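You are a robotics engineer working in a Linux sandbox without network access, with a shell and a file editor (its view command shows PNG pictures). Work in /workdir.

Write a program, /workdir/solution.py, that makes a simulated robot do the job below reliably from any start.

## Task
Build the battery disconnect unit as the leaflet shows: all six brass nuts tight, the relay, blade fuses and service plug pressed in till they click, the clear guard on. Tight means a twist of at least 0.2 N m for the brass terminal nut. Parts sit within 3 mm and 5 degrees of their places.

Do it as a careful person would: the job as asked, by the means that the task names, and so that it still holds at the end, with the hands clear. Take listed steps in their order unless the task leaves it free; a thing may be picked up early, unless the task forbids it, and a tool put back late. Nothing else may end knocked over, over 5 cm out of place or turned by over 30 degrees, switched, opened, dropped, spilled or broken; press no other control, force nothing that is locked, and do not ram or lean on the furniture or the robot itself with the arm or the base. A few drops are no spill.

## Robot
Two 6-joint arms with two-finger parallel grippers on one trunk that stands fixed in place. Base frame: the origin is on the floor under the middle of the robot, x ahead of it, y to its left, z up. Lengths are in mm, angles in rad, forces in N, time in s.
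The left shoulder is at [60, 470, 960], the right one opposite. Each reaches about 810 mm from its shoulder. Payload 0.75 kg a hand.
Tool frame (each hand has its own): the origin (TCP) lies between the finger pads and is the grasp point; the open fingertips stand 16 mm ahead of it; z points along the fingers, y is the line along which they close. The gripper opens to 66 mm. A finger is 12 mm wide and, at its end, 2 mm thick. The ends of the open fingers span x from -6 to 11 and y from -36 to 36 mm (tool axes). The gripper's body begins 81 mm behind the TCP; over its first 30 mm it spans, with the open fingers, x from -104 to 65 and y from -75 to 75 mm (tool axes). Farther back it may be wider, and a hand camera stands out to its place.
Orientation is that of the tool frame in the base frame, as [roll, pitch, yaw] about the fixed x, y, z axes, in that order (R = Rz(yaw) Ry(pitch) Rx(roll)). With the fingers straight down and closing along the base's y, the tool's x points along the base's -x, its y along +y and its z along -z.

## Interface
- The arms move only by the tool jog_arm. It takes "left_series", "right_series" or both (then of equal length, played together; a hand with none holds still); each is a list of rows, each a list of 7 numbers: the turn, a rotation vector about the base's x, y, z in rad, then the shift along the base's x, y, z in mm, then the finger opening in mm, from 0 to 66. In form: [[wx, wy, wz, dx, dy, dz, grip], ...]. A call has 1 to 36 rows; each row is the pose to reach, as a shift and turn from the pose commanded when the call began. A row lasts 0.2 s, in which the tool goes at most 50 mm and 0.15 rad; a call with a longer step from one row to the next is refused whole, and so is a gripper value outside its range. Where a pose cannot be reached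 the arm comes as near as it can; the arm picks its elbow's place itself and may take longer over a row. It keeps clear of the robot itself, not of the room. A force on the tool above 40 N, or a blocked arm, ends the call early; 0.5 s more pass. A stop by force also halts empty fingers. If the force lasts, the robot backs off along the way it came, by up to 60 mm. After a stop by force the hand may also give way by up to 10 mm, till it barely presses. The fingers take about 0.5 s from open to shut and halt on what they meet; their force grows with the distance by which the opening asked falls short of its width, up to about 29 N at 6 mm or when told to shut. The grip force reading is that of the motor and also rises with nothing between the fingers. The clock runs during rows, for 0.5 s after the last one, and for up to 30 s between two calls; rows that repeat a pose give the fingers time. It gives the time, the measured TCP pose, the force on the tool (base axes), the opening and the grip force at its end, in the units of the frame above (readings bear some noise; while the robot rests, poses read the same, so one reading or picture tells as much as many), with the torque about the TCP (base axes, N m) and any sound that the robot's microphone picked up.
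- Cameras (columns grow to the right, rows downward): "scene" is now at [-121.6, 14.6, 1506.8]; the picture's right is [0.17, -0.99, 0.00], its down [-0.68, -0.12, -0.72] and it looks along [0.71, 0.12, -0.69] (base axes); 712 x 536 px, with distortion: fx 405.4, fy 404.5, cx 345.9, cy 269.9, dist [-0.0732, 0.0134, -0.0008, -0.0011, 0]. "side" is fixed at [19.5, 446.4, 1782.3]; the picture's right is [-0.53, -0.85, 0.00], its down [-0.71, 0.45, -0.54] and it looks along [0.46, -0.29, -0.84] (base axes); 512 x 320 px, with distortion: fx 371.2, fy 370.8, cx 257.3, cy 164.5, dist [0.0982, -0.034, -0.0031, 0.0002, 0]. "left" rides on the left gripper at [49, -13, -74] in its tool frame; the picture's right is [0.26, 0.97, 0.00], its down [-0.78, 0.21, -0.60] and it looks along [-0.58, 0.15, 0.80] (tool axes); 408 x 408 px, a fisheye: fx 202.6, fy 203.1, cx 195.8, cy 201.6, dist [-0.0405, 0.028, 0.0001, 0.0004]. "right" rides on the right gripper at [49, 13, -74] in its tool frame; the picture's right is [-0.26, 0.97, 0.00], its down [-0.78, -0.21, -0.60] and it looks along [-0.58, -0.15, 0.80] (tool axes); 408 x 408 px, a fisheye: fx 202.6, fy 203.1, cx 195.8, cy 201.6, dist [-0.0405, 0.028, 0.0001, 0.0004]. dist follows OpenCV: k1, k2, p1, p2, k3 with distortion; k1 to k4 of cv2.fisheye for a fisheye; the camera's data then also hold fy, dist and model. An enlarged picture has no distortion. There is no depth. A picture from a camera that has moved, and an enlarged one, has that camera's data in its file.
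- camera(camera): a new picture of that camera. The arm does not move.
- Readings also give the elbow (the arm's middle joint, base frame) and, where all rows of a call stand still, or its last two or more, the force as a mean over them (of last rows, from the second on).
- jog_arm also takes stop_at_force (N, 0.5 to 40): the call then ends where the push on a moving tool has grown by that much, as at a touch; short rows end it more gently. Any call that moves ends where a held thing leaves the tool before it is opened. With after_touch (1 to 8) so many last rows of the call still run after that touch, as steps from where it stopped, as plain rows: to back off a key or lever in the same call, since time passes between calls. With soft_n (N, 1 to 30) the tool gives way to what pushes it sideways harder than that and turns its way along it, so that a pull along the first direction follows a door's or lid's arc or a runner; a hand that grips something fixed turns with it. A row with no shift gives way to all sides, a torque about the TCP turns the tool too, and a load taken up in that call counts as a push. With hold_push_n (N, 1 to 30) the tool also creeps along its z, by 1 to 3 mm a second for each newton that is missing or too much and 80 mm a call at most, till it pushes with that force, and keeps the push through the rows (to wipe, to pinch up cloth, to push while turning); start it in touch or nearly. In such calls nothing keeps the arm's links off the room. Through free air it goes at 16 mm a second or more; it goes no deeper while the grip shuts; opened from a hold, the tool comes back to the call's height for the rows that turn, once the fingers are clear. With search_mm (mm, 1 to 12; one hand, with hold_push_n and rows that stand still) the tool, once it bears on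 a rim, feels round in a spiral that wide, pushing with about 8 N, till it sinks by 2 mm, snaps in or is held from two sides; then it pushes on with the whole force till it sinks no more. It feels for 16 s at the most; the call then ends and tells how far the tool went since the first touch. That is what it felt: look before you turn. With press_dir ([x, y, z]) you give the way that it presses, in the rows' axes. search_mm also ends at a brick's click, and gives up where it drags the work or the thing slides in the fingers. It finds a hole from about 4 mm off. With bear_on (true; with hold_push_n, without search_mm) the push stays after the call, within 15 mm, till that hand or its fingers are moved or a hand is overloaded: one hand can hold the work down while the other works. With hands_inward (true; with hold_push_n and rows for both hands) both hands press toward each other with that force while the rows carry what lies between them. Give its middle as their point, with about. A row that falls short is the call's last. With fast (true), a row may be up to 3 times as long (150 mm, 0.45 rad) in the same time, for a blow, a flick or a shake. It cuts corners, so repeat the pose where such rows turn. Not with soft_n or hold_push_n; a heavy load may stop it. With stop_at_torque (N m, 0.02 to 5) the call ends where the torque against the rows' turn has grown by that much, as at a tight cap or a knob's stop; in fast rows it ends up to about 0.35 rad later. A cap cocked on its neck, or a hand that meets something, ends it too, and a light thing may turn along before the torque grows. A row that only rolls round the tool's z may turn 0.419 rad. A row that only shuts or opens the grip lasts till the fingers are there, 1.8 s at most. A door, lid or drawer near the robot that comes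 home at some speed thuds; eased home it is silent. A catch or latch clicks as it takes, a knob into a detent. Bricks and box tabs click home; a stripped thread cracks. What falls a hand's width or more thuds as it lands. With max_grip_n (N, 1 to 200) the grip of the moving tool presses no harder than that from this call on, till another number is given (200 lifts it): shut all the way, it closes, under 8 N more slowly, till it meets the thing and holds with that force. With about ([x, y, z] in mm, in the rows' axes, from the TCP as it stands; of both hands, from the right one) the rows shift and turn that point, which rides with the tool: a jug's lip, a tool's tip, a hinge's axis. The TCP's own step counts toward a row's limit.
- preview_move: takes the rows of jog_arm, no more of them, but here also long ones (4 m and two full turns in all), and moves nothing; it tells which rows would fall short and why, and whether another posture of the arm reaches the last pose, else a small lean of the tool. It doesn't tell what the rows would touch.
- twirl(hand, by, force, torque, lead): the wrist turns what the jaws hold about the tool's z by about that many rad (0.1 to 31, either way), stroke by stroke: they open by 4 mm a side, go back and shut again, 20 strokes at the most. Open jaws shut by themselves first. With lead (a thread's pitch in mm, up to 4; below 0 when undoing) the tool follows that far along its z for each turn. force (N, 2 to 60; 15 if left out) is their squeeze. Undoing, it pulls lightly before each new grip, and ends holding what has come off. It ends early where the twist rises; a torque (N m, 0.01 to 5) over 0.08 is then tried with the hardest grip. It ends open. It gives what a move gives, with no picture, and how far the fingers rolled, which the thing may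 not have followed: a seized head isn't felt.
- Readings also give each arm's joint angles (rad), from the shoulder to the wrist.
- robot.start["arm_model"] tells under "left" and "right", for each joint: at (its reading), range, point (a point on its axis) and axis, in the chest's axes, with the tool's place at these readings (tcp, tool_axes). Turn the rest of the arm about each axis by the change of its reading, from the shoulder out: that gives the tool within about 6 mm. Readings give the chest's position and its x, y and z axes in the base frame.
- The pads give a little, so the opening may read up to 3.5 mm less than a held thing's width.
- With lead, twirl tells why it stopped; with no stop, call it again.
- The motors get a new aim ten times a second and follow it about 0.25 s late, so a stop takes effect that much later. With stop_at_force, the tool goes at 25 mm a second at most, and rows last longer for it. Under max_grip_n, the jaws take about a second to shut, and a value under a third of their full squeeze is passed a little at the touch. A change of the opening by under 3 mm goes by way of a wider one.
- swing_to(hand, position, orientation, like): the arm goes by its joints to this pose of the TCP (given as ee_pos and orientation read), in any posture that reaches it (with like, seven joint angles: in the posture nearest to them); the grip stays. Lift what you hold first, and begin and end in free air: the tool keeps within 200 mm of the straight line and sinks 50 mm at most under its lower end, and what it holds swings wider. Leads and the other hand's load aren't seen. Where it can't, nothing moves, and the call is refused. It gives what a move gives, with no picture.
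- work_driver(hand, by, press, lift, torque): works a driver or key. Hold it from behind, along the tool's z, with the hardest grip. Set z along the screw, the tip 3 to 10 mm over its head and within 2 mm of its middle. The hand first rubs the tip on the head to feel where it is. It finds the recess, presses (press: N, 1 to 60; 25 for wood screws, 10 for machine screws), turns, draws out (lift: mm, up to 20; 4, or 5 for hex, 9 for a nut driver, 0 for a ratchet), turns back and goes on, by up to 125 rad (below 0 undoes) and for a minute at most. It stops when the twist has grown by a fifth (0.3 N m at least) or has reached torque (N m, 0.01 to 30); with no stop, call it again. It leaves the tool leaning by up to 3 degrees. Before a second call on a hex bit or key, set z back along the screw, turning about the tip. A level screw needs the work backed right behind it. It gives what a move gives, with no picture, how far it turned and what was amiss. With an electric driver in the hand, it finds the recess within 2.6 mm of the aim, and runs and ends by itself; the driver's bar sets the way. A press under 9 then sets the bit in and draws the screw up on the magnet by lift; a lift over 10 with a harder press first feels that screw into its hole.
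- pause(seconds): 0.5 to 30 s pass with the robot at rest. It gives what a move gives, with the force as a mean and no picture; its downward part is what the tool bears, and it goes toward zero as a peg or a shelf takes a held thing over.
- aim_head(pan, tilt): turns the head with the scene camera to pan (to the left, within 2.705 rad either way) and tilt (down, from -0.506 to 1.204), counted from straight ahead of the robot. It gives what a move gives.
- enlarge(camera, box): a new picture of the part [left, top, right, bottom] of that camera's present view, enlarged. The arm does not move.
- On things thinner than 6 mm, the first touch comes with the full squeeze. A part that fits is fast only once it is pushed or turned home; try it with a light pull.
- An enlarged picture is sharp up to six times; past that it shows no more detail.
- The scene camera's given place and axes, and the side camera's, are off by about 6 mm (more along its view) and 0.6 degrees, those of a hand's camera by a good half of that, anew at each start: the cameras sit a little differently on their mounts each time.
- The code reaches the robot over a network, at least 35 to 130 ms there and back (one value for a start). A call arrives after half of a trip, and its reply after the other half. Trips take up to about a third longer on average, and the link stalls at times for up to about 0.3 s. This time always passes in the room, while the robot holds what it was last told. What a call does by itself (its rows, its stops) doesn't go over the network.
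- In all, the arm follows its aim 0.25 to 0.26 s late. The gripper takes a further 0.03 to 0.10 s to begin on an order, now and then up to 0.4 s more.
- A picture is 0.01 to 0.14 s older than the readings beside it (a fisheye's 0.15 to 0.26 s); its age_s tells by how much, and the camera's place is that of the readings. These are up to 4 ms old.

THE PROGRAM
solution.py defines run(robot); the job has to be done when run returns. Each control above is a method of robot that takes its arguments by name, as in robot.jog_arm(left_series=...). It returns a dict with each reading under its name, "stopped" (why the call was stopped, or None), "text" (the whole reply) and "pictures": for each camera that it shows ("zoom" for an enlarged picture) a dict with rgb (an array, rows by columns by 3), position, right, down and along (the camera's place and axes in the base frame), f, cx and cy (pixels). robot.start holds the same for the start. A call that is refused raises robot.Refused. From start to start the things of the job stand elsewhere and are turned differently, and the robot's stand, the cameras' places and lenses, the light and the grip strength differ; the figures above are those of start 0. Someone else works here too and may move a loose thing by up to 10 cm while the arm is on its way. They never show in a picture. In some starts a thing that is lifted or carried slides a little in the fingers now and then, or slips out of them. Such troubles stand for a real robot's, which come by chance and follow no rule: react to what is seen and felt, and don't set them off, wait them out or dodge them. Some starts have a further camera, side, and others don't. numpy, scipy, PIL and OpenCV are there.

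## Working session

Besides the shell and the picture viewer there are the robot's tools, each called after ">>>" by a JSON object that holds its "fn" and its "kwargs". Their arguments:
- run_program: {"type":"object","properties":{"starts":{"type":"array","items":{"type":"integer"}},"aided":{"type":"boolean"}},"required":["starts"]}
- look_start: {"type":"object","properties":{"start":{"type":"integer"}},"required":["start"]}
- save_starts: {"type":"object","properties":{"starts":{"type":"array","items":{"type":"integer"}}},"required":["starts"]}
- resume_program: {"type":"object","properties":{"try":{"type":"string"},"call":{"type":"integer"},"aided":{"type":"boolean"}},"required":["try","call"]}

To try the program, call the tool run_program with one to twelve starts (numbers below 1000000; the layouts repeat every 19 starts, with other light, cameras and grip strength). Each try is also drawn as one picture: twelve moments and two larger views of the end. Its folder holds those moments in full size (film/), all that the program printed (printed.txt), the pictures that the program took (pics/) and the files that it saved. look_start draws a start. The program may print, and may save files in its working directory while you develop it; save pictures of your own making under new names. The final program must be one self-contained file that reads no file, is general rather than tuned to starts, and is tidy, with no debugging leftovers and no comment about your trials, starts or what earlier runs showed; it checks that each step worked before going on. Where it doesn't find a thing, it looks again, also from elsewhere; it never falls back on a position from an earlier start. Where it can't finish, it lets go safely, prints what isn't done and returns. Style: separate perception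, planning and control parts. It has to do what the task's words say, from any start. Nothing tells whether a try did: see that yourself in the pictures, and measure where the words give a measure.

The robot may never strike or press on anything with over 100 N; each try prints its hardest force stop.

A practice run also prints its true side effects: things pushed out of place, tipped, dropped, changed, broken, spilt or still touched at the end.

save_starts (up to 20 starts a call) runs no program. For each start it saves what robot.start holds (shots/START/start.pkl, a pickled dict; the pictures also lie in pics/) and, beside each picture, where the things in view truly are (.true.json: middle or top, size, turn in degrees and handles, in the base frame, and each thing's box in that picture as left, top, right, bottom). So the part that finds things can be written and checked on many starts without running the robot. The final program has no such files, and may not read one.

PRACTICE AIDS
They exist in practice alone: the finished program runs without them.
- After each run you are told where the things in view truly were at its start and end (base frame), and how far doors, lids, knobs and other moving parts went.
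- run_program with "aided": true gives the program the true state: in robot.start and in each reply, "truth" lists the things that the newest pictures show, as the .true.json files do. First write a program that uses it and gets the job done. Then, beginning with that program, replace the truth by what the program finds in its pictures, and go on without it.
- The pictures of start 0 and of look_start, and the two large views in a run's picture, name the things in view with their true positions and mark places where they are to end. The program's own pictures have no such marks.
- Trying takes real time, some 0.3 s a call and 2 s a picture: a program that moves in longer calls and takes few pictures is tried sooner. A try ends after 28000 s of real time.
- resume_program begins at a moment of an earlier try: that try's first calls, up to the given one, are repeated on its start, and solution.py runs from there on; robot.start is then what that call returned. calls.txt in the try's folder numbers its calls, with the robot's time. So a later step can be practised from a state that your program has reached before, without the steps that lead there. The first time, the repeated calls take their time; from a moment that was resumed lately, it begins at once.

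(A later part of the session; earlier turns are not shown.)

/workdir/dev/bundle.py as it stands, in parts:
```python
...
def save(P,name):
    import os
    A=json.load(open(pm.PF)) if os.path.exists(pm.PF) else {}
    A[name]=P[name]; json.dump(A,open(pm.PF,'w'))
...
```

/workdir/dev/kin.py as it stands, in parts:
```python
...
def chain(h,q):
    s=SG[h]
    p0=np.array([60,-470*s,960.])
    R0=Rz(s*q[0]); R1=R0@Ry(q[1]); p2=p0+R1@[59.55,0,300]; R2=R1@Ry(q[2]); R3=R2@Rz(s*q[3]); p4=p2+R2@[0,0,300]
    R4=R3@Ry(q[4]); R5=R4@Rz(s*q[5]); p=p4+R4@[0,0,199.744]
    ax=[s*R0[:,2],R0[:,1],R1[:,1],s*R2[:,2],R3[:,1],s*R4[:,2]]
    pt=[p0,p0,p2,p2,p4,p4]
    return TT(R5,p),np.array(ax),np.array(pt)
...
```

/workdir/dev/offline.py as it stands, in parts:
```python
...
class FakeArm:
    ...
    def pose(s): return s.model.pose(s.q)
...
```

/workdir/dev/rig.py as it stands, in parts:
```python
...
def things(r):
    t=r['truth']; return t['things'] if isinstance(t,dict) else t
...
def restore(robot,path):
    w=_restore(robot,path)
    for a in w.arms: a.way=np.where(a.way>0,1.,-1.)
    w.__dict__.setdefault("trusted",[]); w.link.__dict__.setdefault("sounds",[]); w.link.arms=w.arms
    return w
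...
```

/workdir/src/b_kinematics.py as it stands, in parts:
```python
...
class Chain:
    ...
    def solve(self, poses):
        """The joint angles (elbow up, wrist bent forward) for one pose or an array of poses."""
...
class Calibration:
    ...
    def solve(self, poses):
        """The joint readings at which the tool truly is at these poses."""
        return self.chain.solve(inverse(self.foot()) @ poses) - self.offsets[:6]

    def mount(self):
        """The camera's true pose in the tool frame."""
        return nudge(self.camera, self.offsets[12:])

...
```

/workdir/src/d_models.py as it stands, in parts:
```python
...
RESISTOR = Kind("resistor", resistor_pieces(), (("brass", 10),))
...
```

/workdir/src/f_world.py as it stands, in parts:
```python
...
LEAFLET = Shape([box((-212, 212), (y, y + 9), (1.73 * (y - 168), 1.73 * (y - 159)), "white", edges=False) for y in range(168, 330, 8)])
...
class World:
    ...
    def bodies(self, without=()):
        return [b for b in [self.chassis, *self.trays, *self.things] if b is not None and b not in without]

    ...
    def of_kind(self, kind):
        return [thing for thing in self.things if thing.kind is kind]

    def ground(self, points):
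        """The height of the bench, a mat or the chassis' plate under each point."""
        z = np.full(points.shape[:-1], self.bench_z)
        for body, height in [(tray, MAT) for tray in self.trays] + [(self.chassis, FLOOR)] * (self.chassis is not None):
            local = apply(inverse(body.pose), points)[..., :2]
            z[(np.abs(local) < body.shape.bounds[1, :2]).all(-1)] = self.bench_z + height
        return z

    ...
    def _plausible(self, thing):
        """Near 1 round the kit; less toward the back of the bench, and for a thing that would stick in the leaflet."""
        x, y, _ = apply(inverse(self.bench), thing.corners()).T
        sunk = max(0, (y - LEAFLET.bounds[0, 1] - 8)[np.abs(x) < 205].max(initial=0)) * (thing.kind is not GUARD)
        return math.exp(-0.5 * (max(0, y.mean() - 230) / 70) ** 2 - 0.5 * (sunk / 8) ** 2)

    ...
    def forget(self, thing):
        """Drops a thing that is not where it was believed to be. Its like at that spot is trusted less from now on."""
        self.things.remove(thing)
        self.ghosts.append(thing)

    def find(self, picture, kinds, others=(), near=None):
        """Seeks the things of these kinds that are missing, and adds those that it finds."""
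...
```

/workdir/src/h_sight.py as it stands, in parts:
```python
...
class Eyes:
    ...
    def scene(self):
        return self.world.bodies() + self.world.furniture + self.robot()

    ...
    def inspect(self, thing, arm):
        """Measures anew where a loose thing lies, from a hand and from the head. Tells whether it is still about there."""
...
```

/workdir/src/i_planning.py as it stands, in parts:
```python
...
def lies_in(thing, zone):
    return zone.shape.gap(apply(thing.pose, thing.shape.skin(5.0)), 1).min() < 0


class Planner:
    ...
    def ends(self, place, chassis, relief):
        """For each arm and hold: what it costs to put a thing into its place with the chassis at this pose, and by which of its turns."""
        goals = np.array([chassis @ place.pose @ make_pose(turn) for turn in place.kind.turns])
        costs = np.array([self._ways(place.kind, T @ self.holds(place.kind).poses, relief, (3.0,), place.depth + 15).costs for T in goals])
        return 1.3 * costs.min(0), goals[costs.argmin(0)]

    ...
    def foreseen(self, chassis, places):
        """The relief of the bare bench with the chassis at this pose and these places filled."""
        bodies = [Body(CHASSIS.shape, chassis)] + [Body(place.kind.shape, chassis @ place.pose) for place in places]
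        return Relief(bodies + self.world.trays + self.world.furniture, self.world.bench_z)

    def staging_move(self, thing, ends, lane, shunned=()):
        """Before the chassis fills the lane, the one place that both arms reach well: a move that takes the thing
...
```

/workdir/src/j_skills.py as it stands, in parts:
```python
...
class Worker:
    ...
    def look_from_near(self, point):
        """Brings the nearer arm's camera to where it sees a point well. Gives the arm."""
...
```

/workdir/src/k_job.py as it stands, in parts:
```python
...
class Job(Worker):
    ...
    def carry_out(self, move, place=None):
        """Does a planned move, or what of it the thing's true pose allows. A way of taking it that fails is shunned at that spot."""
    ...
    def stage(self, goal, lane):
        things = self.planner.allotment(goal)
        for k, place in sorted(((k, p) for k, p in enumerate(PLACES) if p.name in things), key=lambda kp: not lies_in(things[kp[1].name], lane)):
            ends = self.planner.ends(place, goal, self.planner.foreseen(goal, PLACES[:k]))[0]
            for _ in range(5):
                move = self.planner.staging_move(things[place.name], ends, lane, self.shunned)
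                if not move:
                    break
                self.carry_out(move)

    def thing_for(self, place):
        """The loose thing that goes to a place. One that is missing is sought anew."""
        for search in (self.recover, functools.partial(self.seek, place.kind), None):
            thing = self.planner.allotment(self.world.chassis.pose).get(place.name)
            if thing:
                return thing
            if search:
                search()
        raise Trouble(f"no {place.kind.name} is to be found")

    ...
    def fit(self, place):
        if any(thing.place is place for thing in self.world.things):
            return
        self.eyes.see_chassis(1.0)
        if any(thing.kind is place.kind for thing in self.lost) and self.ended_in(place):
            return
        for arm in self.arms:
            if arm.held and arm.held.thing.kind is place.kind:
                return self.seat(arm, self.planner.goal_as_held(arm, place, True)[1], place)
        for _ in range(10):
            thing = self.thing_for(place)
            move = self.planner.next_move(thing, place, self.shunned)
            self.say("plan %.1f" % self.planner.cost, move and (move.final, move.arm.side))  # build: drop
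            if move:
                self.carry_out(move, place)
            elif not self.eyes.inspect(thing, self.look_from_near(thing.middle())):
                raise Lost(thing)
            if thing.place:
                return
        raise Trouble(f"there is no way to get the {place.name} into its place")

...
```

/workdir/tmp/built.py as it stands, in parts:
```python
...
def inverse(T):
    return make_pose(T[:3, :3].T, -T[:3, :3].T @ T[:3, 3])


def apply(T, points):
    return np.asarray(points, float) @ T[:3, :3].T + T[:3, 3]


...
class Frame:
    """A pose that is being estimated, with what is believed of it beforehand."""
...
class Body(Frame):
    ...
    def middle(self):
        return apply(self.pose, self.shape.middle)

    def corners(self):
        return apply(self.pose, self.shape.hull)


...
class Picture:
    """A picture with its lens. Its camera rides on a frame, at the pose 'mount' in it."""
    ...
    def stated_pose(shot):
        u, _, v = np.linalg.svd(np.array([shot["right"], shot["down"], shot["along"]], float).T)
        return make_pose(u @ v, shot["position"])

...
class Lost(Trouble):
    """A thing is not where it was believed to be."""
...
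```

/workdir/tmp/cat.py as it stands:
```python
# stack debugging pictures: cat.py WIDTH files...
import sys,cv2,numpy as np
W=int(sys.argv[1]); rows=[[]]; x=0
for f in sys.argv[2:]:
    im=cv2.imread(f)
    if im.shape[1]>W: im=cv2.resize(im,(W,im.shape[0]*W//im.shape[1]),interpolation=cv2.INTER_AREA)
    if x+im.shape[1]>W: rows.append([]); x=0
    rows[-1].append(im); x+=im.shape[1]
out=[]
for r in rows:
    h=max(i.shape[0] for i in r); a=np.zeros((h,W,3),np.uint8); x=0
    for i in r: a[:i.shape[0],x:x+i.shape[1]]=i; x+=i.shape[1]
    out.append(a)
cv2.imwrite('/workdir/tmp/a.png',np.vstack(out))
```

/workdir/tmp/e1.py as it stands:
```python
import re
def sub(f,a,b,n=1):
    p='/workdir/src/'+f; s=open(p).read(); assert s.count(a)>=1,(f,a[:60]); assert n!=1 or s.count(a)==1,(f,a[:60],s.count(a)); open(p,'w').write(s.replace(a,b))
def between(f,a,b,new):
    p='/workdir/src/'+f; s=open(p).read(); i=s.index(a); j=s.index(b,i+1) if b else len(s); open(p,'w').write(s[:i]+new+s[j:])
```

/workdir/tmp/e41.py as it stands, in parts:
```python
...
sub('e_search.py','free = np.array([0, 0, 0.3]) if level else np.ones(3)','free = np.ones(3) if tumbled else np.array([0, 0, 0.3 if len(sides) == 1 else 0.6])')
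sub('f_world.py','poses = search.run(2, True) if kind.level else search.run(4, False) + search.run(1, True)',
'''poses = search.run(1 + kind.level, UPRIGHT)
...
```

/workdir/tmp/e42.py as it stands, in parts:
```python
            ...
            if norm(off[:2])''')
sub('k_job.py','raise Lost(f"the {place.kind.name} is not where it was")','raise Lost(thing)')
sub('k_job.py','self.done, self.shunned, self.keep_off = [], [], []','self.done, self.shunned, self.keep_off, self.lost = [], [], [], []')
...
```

```bash
cd /workdir; cat > tmp/tr.py <<'E'
from offline import *
import json
from PIL import Image
def load(f,frame=None):
    j=json.load(open(f)); j['rgb']=np.array(Image.open(f[:-4]+'png').convert('RGB')); return Picture(j,frame),j
w=restore(None,'047_start112/ck_0080*'); W=w.world
for f in sorted(glob.glob('/workdir/runs/047_start112/pics/1[01]?_*.json')):
    j=json.load(open(f)); print(f[-16:],j['position'])
arm=w.arms[1]; res=W.of_kind(RESISTOR)[0]; print(res.pose); W.forget(res)
for f in sorted(glob.glob('/workdir/runs/047_start112/pics/1[012]?_zoom.json')):
    pic,j=load(f)
    if j['position'][2]>1300: continue
    cam=inverse(w.link.tool('right'))
    stated=Picture.stated_pose(j)
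    tool=stated@inverse(arm.model.camera) if hasattr(arm.model,'camera') else None
    print(f,[k for k in vars(arm.model)])
E
./py tmp/tr.py; sed -n 80,136p src/b_kinematics.py; grep -n "look_alikes" -A12 src/d_models.py | head -40
```

```text
cs/102_zoom.json [442.8, 18.3, 878.1]
cs/108_zoom.json [521.8, -513.9, 869.5]
cs/109_zoom.json [-124.9, -0.2, 1499.4]
cs/113_zoom.json [515.0, -529.4, 882.0]
cs/114_zoom.json [-124.9, -0.2, 1499.4]
cs/117_zoom.json [-124.9, -0.2, 1499.4]
cs/118_zoom.json [480.1, -99.1, 877.9]
[[   0.13   -0.99   -0.01  470.  ]
 [   0.99    0.13    0.   -126.5 ]
 [   0.     -0.01    1.    751.63]
 [   0.      0.      0.      1.  ]]
/workdir/runs/047_start112/pics/102_zoom.json ['chain', 'camera', 'offsets', 'covariance', 'sightings']
/workdir/runs/047_start112/pics/108_zoom.json ['chain', 'camera', 'offsets', 'covariance', 'sightings']
/workdir/runs/047_start112/pics/113_zoom.json ['chain', 'camera', 'offsets', 'covariance', 'sightings']
/workdir/runs/047_start112/pics/118_zoom.json ['chain', 'camera', 'offsets', 'covariance', 'sightings']
/workdir/runs/047_start112/pics/128_zoom.json ['chain', 'camera', 'offsets', 'covariance', 'sightings']

    def __init__(self, chain, camera):
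        """camera: the camera's stated pose in the tool frame."""
        self.chain, self.camera = chain, camera
        self.offsets = np.zeros(18)
        self.covariance = np.diag(self.SPREAD ** 2)
        self.sightings = []

    def foot(self, offsets=None):
        step = (self.offsets if offsets is None else offsets)[6:12]
        return nudge(shift(*self.chain.shoulder), step) @ shift(*-self.chain.shoulder)

    def links(self, q):
        foot = self.foot()
        return [foot @ link for link in self.chain.links(q + self.offsets[:6])]

    def pose(self, q):
        """Where the tool truly is at the joint readings q."""
        return self.links(q)[2]

    def solve(self, poses):
        """The joint readings at which the tool truly is at these poses."""
        return self.chain.solve(inverse(self.foot()) @ poses) - self.offsets[:6]

    def mount(self):
        """The camera's true pose in the tool frame."""
        return nudge(self.camera, self.offsets[12:])

    def _eye(self, q, offsets):
        return self.foot(offsets) @ self.chain.pose(q + offsets[:6]) @ nudge(self.camera, offsets[12:])

    def _slopes(self, q):
        eye = self._eye(q, self.offsets)
        steps = np.diag(self.SPREAD * 1e-3)
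        return eye, np.array([difference(self._eye(q, self.offsets + step), eye) for step in steps]).T / np.diag(steps)

    def doubt(self, q):
        """The covariance of the camera's pose at the joint readings q."""
        J = self._slopes(q)[1]
        return J @ self.covariance @ J.T + np.diag(self.SCATTER ** 2)

    def learn(self, q, eye, covariance):
        """Takes in that the camera was seen to be at the pose eye. Sightings that disagree with the rest count little."""
        self.sightings.append((q, eye, np.linalg.inv(covariance + np.diag(self.SCATTER ** 2))))
        for doubting in (False, False, True, True, True):
            H = np.diag(1 / self.SPREAD ** 2)
            b = -H @ self.offsets
            for angles, seen, weight in self.sightings:
                expected, J = self._slopes(angles)
                miss = difference(seen, expected)
                weight = weight / (1 + doubting * (miss @ weight @ miss) / 15)
                H, b = H + J.T @ weight @ J, b + J.T @ weight @ miss
            self.covariance = np.linalg.inv(H)
            self.offsets = self.offsets + self.covariance @ b

    def misses(self):  # build: drop
        return np.array([difference(seen, self._eye(q, self.offsets)) for q, seen, _ in self.sightings])  # build: drop
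160:    def look_alikes(self, T):
161-        """Other poses in which its main piece has the same outline."""
162-        low, high = self.shape.low[0], self.shape.high[0]
163-        flips = [rot_x(math.pi), rot_y(math.pi)] + [rot_z(math.pi / len(self.turns))] * int(abs((high - low) @ (1, -1, 0)) < 1)
164-        known, poses = list(self.turns), []
165-        for R in flips:
166-            if not self.level and min(norm(R - turn) for turn in known) > 0.1:
167-                known += list(R @ self.turns)
168-                poses.append(T @ turned_about(np.eye(4), R, (low + high) / 2))
169-        return poses
170-
171-    def nearest(self, T, S):
172-        """Of the poses that are the same as T by its symmetry, the one nearest to S."""
```

```bash
cd /workdir; cat > tmp/tr.py <<'E'
from offline import *
import json
from PIL import Image
def load(f,frame=None):
    j=json.load(open(f)); j['rgb']=np.array(Image.open(f[:-4]+'png').convert('RGB')); return Picture(j,frame),j
w=restore(None,'047_start112/ck_0080*'); W=w.world
arm=w.arms[1]; res=W.of_kind(RESISTOR)[0]; W.forget(res); print(res.pose,W.bench_z)
pic,j=load('/workdir/runs/047_start112/pics/118_zoom.json')
q=arm.chain.solve(Picture.stated_pose(j)@inverse(arm.model.camera)); pic.frame=Frame(arm.model.pose(q)@arm.model.mount())
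judge=W._judge
def J(kind,pictures,others,search,start,resting=False):
    r=judge(kind,pictures,others,search,start,resting); t=r[2]; P=apply(t.pose,t.shape.points)
    print('  judge rest',resting,'rank %.2f merit %.2f'%r[:2],t.pose[:3,3],t.pose[2,:3],'low %.1f'%(P[:,2]-W.ground(P)).min()); return r
W._judge=J
W.find(pic,[RESISTOR],arm.bodies(q,66),(np.r_[res.middle()[:2],W.bench_z+45],120))
print(W.of_kind(RESISTOR)[0].pose)
E
./py tmp/tr.py
```

```text
[[   0.13   -0.99   -0.01  470.  ]
 [   0.99    0.13    0.   -126.5 ]
 [   0.     -0.01    1.    751.63]
 [   0.      0.      0.      1.  ]] 751.4753327783416
  judge rest False rank 428.09 merit 0.48 [ 469.1  -127.58  750.43] [-0.03 -0.02  1.  ] low -2.3
  judge rest False rank 158.02 merit 0.23 [ 478.68 -125.48  767.67] [-0.04  1.    0.01] low 5.8
  judge rest False rank 27.39 merit 0.08 [ 464.33 -127.82  769.26] [0.05 0.99 0.14] low 7.1
  judge rest False rank 419.06 merit 0.49 [ 469.12 -127.66  751.55] [ 0.01 -0.01  1.  ] low -0.5
  judge rest False rank 270.57 merit 0.40 [ 469.02 -127.87  757.48] [-0.12  0.06 -0.99] low -14.7
  judge rest False rank 17.88 merit 0.10 [ 475.98 -129.19  769.11] [-0.04  0.97  0.25] low 7.6
  judge rest False rank 210.56 merit 0.37 [ 469.07 -127.72  753.64] [ 0.03 -0.02 -1.  ] low -16.6
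  judge rest True rank 531.97 merit 0.50 [ 469.12 -127.65  751.75] [ 0.02 -0.    1.  ] low -0.4
  judge rest True rank 529.48 merit 0.50 [ 469.12 -127.65  751.75] [ 0.02 -0.    1.  ] low -0.5
  judge rest False rank 428.09 merit 0.48 [ 469.1  -127.58  750.43] [-0.03 -0.02  1.  ] low -2.3
  judge rest False rank 158.02 merit 0.23 [ 478.68 -125.48  767.67] [-0.04  1.    0.01] low 5.8
  judge rest False rank 27.39 merit 0.08 [ 464.33 -127.82  769.26] [0.05 0.99 0.14] low 7.1
  judge rest False rank 419.06 merit 0.49 [ 469.12 -127.66  751.55] [ 0.01 -0.01  1.  ] low -0.5
  judge rest False rank 270.57 merit 0.40 [ 469.02 -127.87  757.48] [-0.12  0.06 -0.99] low -14.7
  judge rest False rank 17.88 merit 0.10 [ 475.98 -129.19  769.11] [-0.04  0.97  0.25] low 7.6
  judge rest False rank 210.56 merit 0.37 [ 469.07 -127.72  753.64] [ 0.03 -0.02 -1.  ] low -16.6
  judge rest True rank 531.97 merit 0.50 [ 469.12 -127.65  751.75] [ 0.02 -0.    1.  ] low -0.4
  judge rest True rank 529.48 merit 0.50 [ 469.12 -127.65  751.75] [ 0.02 -0.    1.  ] low -0.5
[[   0.13   -0.99   -0.01  469.12]
 [   0.99    0.13   -0.02 -127.65]
 [   0.02   -0.      1.    751.75]
 [   0.      0.      0.      1.  ]]
```

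```bash
cd /workdir; python3 -c "
from PIL import Image
ims=[Image.open(f'runs/047_start112/f{n:03d}_stock.jpg') for n in (8,21)]
print(ims[0].size)
w,h=ims[0].size
out=Image.new('RGB',(1400,1000))
for k,im in enumerate(ims): out.paste(im.crop((550,h-330,1020,h-80)).resize((940,500)),(0,500*k))
out.paste(Image.open('runs/047_start112/pics/118_zoom.png').resize((460,460)),(940,0))
out.save('tmp/a.png')"; sed -n 100,112p runs/047_start112/calls.txt;  for n in 119 120 121 122 123 124 125 126 127 128 129; do ls runs/047_start112/pics/${n}_*.json 2>/dev/null; done
```

```text
(1400, 442)
100 185.6 s jog_arm
101 186.6 s jog_arm
102 188.2 s jog_arm
103 189.7 s jog_arm
104 191.5 s jog_arm
105 196.0 s jog_arm
106 196.1 s enlarge
107 203.3 s jog_arm
108 203.4 s enlarge
109 210.5 s jog_arm
110 210.6 s camera
111 210.8 s enlarge
112 210.9 s enlarge
runs/047_start112/pics/126_zoom.json
runs/047_start112/pics/128_zoom.json
```

View /workdir/tmp/a.png

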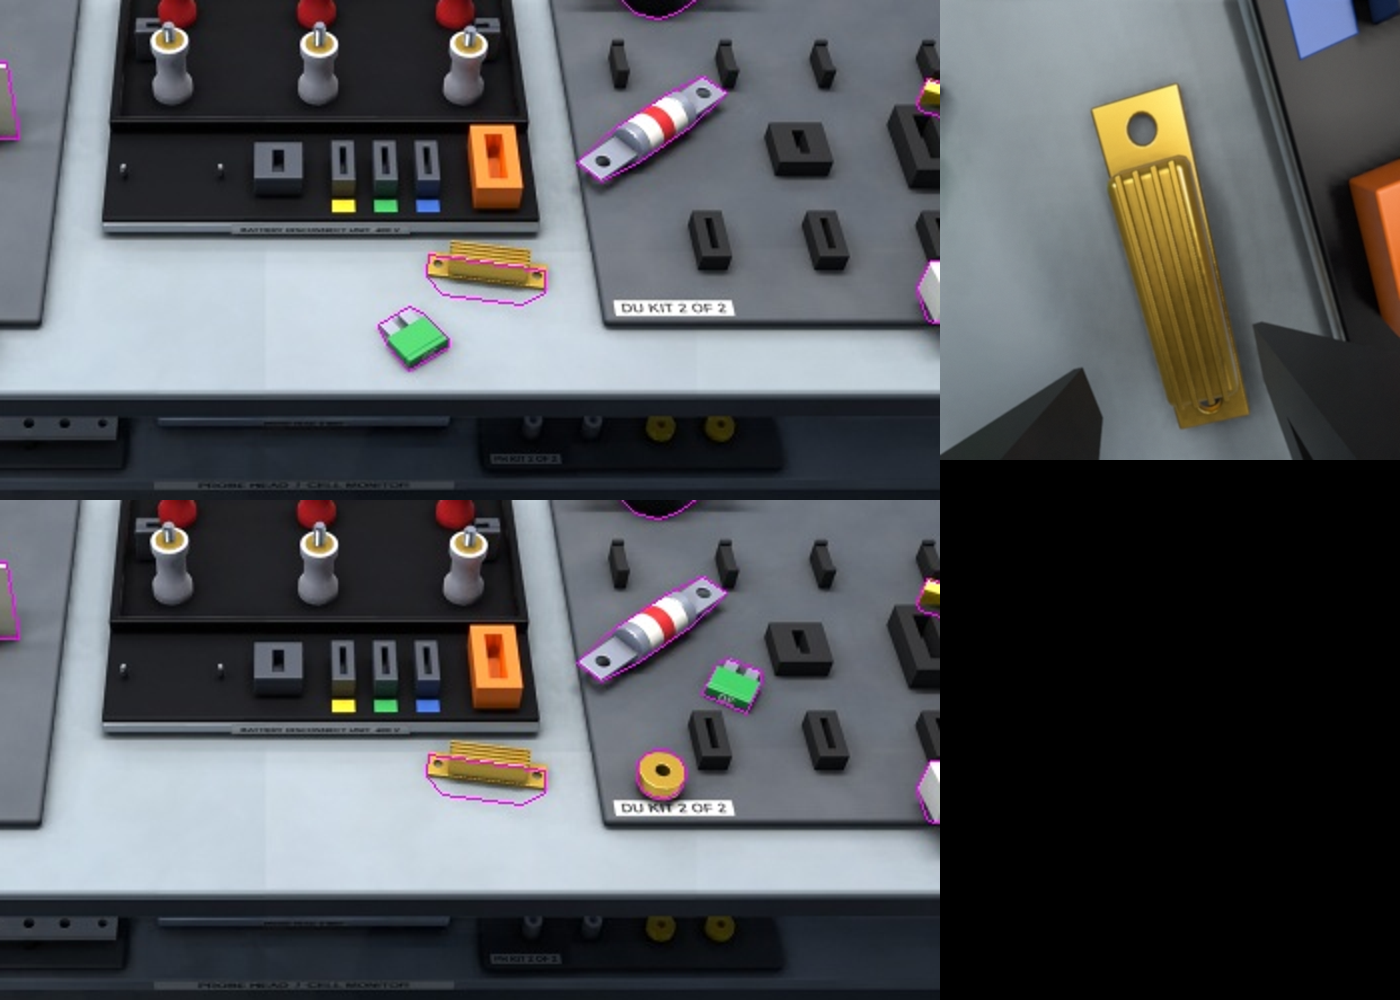

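```bash
cd /workdir; sed -i 's/118_zoom/128_zoom/' tmp/tr.py; ./py tmp/tr.py | tail -22; cat > tmp/ed.py <<'E'
from e1 import *
sub('f_world.py','''        """Near 1 round the kit; less toward the back of the bench, and for a thing that would stick in the leaflet."""
        x, y, _ = apply(inverse(self.bench), thing.corners()).T
        sunk = max(0, (y - LEAFLET.bounds[0, 1] - 8)[np.abs(x) < 205].max(initial=0)) * (thing.kind is not GUARD)
''','''        """Near 1 round the kit; less toward the back of the bench, and for a thing that would stick in the leaflet or in the bench."""
        x, y, z = apply(inverse(self.bench), thing.corners()).T
        sunk = max(0, (y - LEAFLET.bounds[0, 1] - 8)[np.abs(x) < 205].max(initial=0)) * (thing.kind is not GUARD)
        sunk = max(sunk, 2 * (-z.min() - 4) * (thing.kind is not CHASSIS))
''')
E
cd tmp; python3 ed.py; cd ..; echo; ./py tmp/tr.py | tail -22; grep -n "def corners" -A4 src/*.py
```

```text
[[   0.13   -0.99   -0.01  470.  ]
 [   0.99    0.13    0.   -126.5 ]
 [   0.     -0.01    1.    751.63]
 [   0.      0.      0.      1.  ]] 751.4753327783416
  judge rest False rank 339.36 merit 0.50 [ 468.09 -125.63  747.04] [0.05 0.08 1.  ] low -6.8
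  judge rest False rank 19.45 merit 0.13 [ 462.17 -126.61  754.42] [-0.24 -0.94  0.24] low -14.2
  judge rest False rank 144.56 merit 0.32 [ 478.46 -117.28  754.98] [-0.1   0.99 -0.02] low -9.2
  judge rest False rank 344.84 merit 0.50 [ 468.19 -125.72  747.71] [ 0.05 -0.01  1.  ] low -5.8
  judge rest False rank 292.51 merit 0.52 [ 468.16 -125.98  749.75] [-0.08 -0.02 -1.  ] low -21.5
  judge rest False rank 379.60 merit 0.53 [ 468.32 -125.74  750.48] [-0.01  0.15 -0.99] low -19.6
  judge rest False rank 298.61 merit 0.50 [ 468.2  -125.62  746.57] [-0.05  0.02  1.  ] low -6.9
  judge rest True rank 18.99 merit 0.08 [ 469.34 -124.8   769.11] [-0. -0. -1.] low -0.3
  judge rest True rank 367.26 merit 0.48 [ 468.29 -125.78  751.43] [-0.03 -0.    1.  ] low -1.3
[[  -0.15   -0.98   -0.14  468.32]
 [  -0.99    0.15    0.03 -125.74]
 [  -0.01    0.15   -0.99  750.48]
 [   0.      0.      0.      1.  ]]

  judge rest False rank 264.01 merit 0.39 [ 468.09 -125.63  747.04] [0.05 0.08 1.  ] low -6.8
  judge rest False rank 0.74 merit 0.01 [ 462.17 -126.61  754.42] [-0.24 -0.94  0.24] low -14.2
  judge rest False rank 61.96 merit 0.14 [ 478.46 -117.28  754.98] [-0.1   0.99 -0.02] low -9.2
  judge rest False rank 312.69 merit 0.45 [ 468.19 -125.72  747.71] [ 0.05 -0.01  1.  ] low -5.8
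  judge rest False rank 0.02 merit 0.00 [ 468.16 -125.98  749.75] [-0.08 -0.02 -1.  ] low -21.5
  judge rest False rank 0.18 merit 0.00 [ 468.32 -125.74  750.48] [-0.01  0.15 -0.99] low -19.6
  judge rest False rank 0.06 merit 0.00 [ 468.13 -125.84  750.19] [ 0.05  0.04 -1.  ] low -20.4
  judge rest True rank 367.26 merit 0.48 [ 468.29 -125.78  751.43] [-0.03 -0.    1.  ] low -1.3
  judge rest True rank 318.18 merit 0.48 [ 468.36 -125.82  751.59] [-0.03 -0.01  1.  ] low -1.1
  judge rest False rank 264.01 merit 0.39 [ 468.09 -125.63  747.04] [0.05 0.08 1.  ] low -6.8
  judge rest False rank 0.74 merit 0.01 [ 462.17 -126.61  754.42] [-0.24 -0.94  0.24] low -14.2
  judge rest False rank 61.96 merit 0.14 [ 478.46 -117.28  754.98] [-0.1   0.99 -0.02] low -9.2
  judge rest False rank 312.69 merit 0.45 [ 468.19 -125.72  747.71] [ 0.05 -0.01  1.  ] low -5.8
  judge rest False rank 0.02 merit 0.00 [ 468.16 -125.98  749.75] [-0.08 -0.02 -1.  ] low -21.5
  judge rest False rank 0.18 merit 0.00 [ 468.32 -125.74  750.48] [-0.01  0.15 -0.99] low -19.6
  judge rest False rank 0.06 merit 0.00 [ 468.13 -125.84  750.19] [ 0.05  0.04 -1.  ] low -20.4
  judge rest True rank 367.26 merit 0.48 [ 468.29 -125.78  751.43] [-0.03 -0.    1.  ] low -1.3
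  judge rest True rank 318.18 merit 0.48 [ 468.36 -125.82  751.59] [-0.03 -0.01  1.  ] low -1.1
[[   0.15   -0.99    0.    468.29]
 [   0.99    0.15    0.03 -125.78]
 [  -0.03   -0.      1.    751.43]
 [   0.      0.      0.      1.  ]]
src/a_geometry.py:310:    def corners(self):
src/a_geometry.py-311-        return apply(self.pose, self.shape.hull)
src/a_geometry.py-312-
src/a_geometry.py-313-
src/a_geometry.py-314-def cast_rays(bodies, origin, directions):
```

```bash
cd /workdir; cat > tmp/ed.py <<'E'
from e1 import *
between('k_job.py','            ends = self.planner.ends(place, goal','    def thing_for','''            thing, ends = things[place.name], self.planner.ends(place, goal, self.planner.foreseen(goal, PLACES[:k]))[0]
            for _ in range(5):
                move = self.planner.staging_move(thing, ends, lane, self.shunned)
                if not move:
                    break
                self.carry_out(move)
            if lies_in(thing, lane):
                self.look_again(thing)

    def look_again(self, thing):
        """Measures from near a thing that seems to offer no hold."""
        if not self.eyes.inspect(thing, self.look_from_near(thing.middle())):
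            raise Lost(thing)

''')
sub('k_job.py','''            elif not self.eyes.inspect(thing, self.look_from_near(thing.middle())):
                raise Lost(thing)
''','''            else:
                self.look_again(thing)
''')
E
cd tmp; python3 ed.py; cd ..; ls runs | grep -E "start(16|35)$"; ls runs/043_start35 | tail -30 | tr '\n' ' '; sed -n '/== green blade fuse/,+40p' runs/043_start35/printed.txt | cut -c1-180; ls shots | tr '\n' ' '
```

```text
012_start16
036_start16
037_start16
038_start16
040_start16
041_start16
042_start16
043_start35
f317_stock.jpg f318_stock.jpg f319_stock.jpg f320_stock.jpg f321_stock.jpg f322_stock.jpg f323_stock.jpg f324_stock.jpg f325_stock.jpg f326_stock.jpg f327_stock.jpg f328_stock.jpg f329_stock.jpg f330_stock.jpg f331_stock.jpg f332_stock.jpg f333_stock.jpg f334_stock.jpg f335_stock.jpg f336_stock.jpg f337_stock.jpg f338_stock.jpg f339_stock.jpg f340_stock.jpg film film.png log.pkl pics printed.txt solution.py [1063 1763s c112 f134] == green blade fuse
   chassis q 0.53 [ 0.01 -0.02 -0.02]
[1064 1763s c117 f135] plan 34.3 (False, 'right')
[1067 1774s c118 f136] take green blade fuse right off 0.7 0.7 tilt 40 up 2.0
   at grasp [ 0.38  0.3   2.11 -0.24  0.1  -0.11] width 0.0 7.9 24.3
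Trouble: the fingers did not close on the green blade fuse.
[1069 1778s c118 f136] trouble
   miss glide back_off [ 0.86 -1.    2.94 -0.02 -0.27 -0.04] q [0.44 1.   1.01 0.08 0.44 0.47] dq [-1.52 -5.75  2.9  -2.92 -1.37  0.63] way [ 1. -1.  1.  1. -1. -1.] F [26.7 13.3 -
   chassis q 0.55 [ 0.    0.06 -0.  ]
   shows green blade fuse 0.16
   gone: green blade fuse
   shows service plug 0.00
   gone: service plug
   chassis q 0.55 [ 0.   -0.05  0.  ]
   chassis q 0.55 [-0.01  0.05 -0.  ]
Trouble: no green blade fuse is to be found.
[1176 1987s c140 f166] trouble
   chassis q 0.55 [0. 0. 0.]
   chassis q 0.55 [ 0.01 -0.05 -0.  ]
   chassis q 0.55 [-0.01  0.05  0.  ]
Trouble: no green blade fuse is to be found.
[1283 2194s c162 f196] trouble
   chassis q 0.55 [ 0.01  0.   -0.  ]
   chassis q 0.55 [ 0.   -0.05  0.  ]
   chassis q 0.55 [-0.01  0.05 -0.  ]
[1380 2377s c185 f222] plan inf None
Trouble: the green blade fuse is not where it was.
[1384 2393s c185 f223] trouble
   chassis q 0.55 [0.01 0.   0.  ]
   chassis q 0.55 [ 0.   -0.05 -0.  ]
   chassis q 0.55 [-0.01  0.05  0.  ]
[1481 2576s c208 f249] plan inf None
Trouble: the green blade fuse is not where it was.
[1485 2591s c209 f250] trouble
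   chassis q 0.55 [ 0.01  0.   -0.  ]
   chassis q 0.55 [ 0.   -0.05 -0.  ]
   chassis q 0.55 [-0.01  0.05  0.  ]
Trouble: no green blade fuse is to be found.
[1592 2801s c233 f280] trouble
   chassis q 0.55 [0. 0. 0.]
   chassis q 0.55 [ 0.01 -0.05  0.  ]
0 1 10 11 12 13 14 15 16 17 18 2 3 4 5 6 7 8 9 
```

```bash
cd /workdir; ./py tmp/cat.py 1400 runs/043_start35/f136_inspect.jpg $(ls runs/043_start35/f13[89]_stock.jpg runs/043_start35/f14[0-9]_stock.jpg | head -3); ls shots/16/pics; python3 -c "
import json,glob
for f in glob.glob('shots/16/pics/*scene.true.json'):
    d=json.load(open(f)); 
    for t in (d['things'] if isinstance(d,dict) else d): print(t)
" | cut -c1-260
```

```text
000_left.json
000_left.png
000_left.true.json
000_right.json
000_right.png
000_right.true.json
000_scene.json
000_scene.png
000_scene.true.json
000_side.json
000_side.png
000_side.true.json
{'name': 'disconnect unit chassis', 'centre': [503.0, 75.0, 778.0], 'size': [270.0, 220.0, 75.0], 'yaw': -90.0, 'tilt': 0, 'foot_top_z': [740.0, 815.0], 'box': [274, 217, 391, 301]}
{'name': 'contactor', 'centre': [698.0, -263.0, 765.0], 'size': [119.0, 42.0, 50.0], 'yaw': -35.0, 'tilt': 0, 'foot_top_z': [740.0, 790.0], 'box': [467, 192, 482, 220]}
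{'name': 'contactor', 'centre': [368.0, -428.0, 765.0], 'size': [119.0, 42.0, 50.0], 'yaw': 18.0, 'tilt': 0, 'foot_top_z': [740.0, 790.0], 'box': [543, 286, 582, 333]}
{'name': 'main fuse', 'centre': [574.0, -253.0, 761.0], 'size': [119.0, 27.0, 26.0], 'yaw': 91.0, 'tilt': 0, 'foot_top_z': [748.0, 774.0], 'box': [445, 237, 493, 248]}
{'name': 'current sensor', 'centre': [528.0, -298.0, 768.0], 'size': [119.0, 30.0, 22.0], 'yaw': -90.0, 'tilt': 0, 'foot_top_z': [757.0, 779.0], 'box': [464, 247, 514, 263]}
{'name': 'barrier plate', 'centre': [469.0, 380.0, 780.0], 'size': [224.0, 3.0, 64.0], 'yaw': -90.0, 'tilt': 2, 'foot_top_z': [748.0, 812.0], 'box': [159, 242, 256, 266]}
{'name': 'precharge resistor', 'centre': [366.0, -189.0, 757.0], 'size': [72.0, 18.0, 18.0], 'yaw': -45.0, 'tilt': 0, 'foot_top_z': [748.0, 766.0], 'box': [435, 300, 463, 324]}
{'name': 'clear touch guard', 'centre': [576.0, 380.0, 795.0], 'size': [254.0, 134.0, 94.0], 'yaw': -90.0, 'tilt': 0, 'foot_top_z': [748.0, 842.0], 'box': [158, 191, 275, 254]}
{'name': 'brass terminal nut', 'centre': [353.0, 401.0, 756.0], 'size': [27.0, 27.0, 16.0], 'yaw': -140.0, 'tilt': 0, 'foot_top_z': [748.0, 764.0], 'box': [180, 292, 194, 305]}
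{'name': 'brass terminal nut', 'centre': [355.0, 191.0, 748.0], 'size': [27.0, 27.0, 16.0], 'yaw': 30.0, 'tilt': 0, 'foot_top_z': [740.0, 756.0], 'box': [273, 300, 285, 312]}
{'name': 'brass terminal nut', 'centre': [391.0, 582.0, 748.0], 'size': [27.0, 27.0, 16.0], 'yaw': 109.0, 'tilt': 0, 'foot_top_z': [740.0, 756.0], 'box': [114, 277, 128, 288]}
{'name': 'brass terminal nut', 'centre': [304.0, 308.0, 748.0], 'size': [27.0, 27.0, 16.0], 'yaw': 46.0, 'tilt': 0, 'foot_top_z': [740.0, 756.0], 'box': [215, 315, 229, 328]}
{'name': 'brass terminal nut', 'centre': [426.0, 243.0, 756.0], 'size': [27.0, 27.0, 16.0], 'yaw': 139.0, 'tilt': 0, 'foot_top_z': [748.0, 764.0], 'box': [256, 272, 268, 283]}
{'name': 'brass terminal nut', 'centre': [298.0, 154.0, 748.0], 'size': [27.0, 27.0, 16.0], 'yaw': 46.0, 'tilt': 0, 'foot_top_z': [740.0, 756.0], 'box': [285, 322, 298, 336]}
{'name': 'precharge relay', 'centre': [561.0, -392.0, 758.0], 'size': [28.0, 28.0, 37.0], 'yaw': 29.0, 'tilt': 0, 'foot_top_z': [740.0, 777.0], 'box': [515, 240, 534, 257]}
{'name': 'yellow blade fuse', 'centre': [403.0, -319.0, 759.0], 'size': [9.0, 29.0, 34.0], 'yaw': 158.0, 'tilt': 88, 'foot_top_z': [747.0, 771.0], 'box': [497, 293, 514, 304]}
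```

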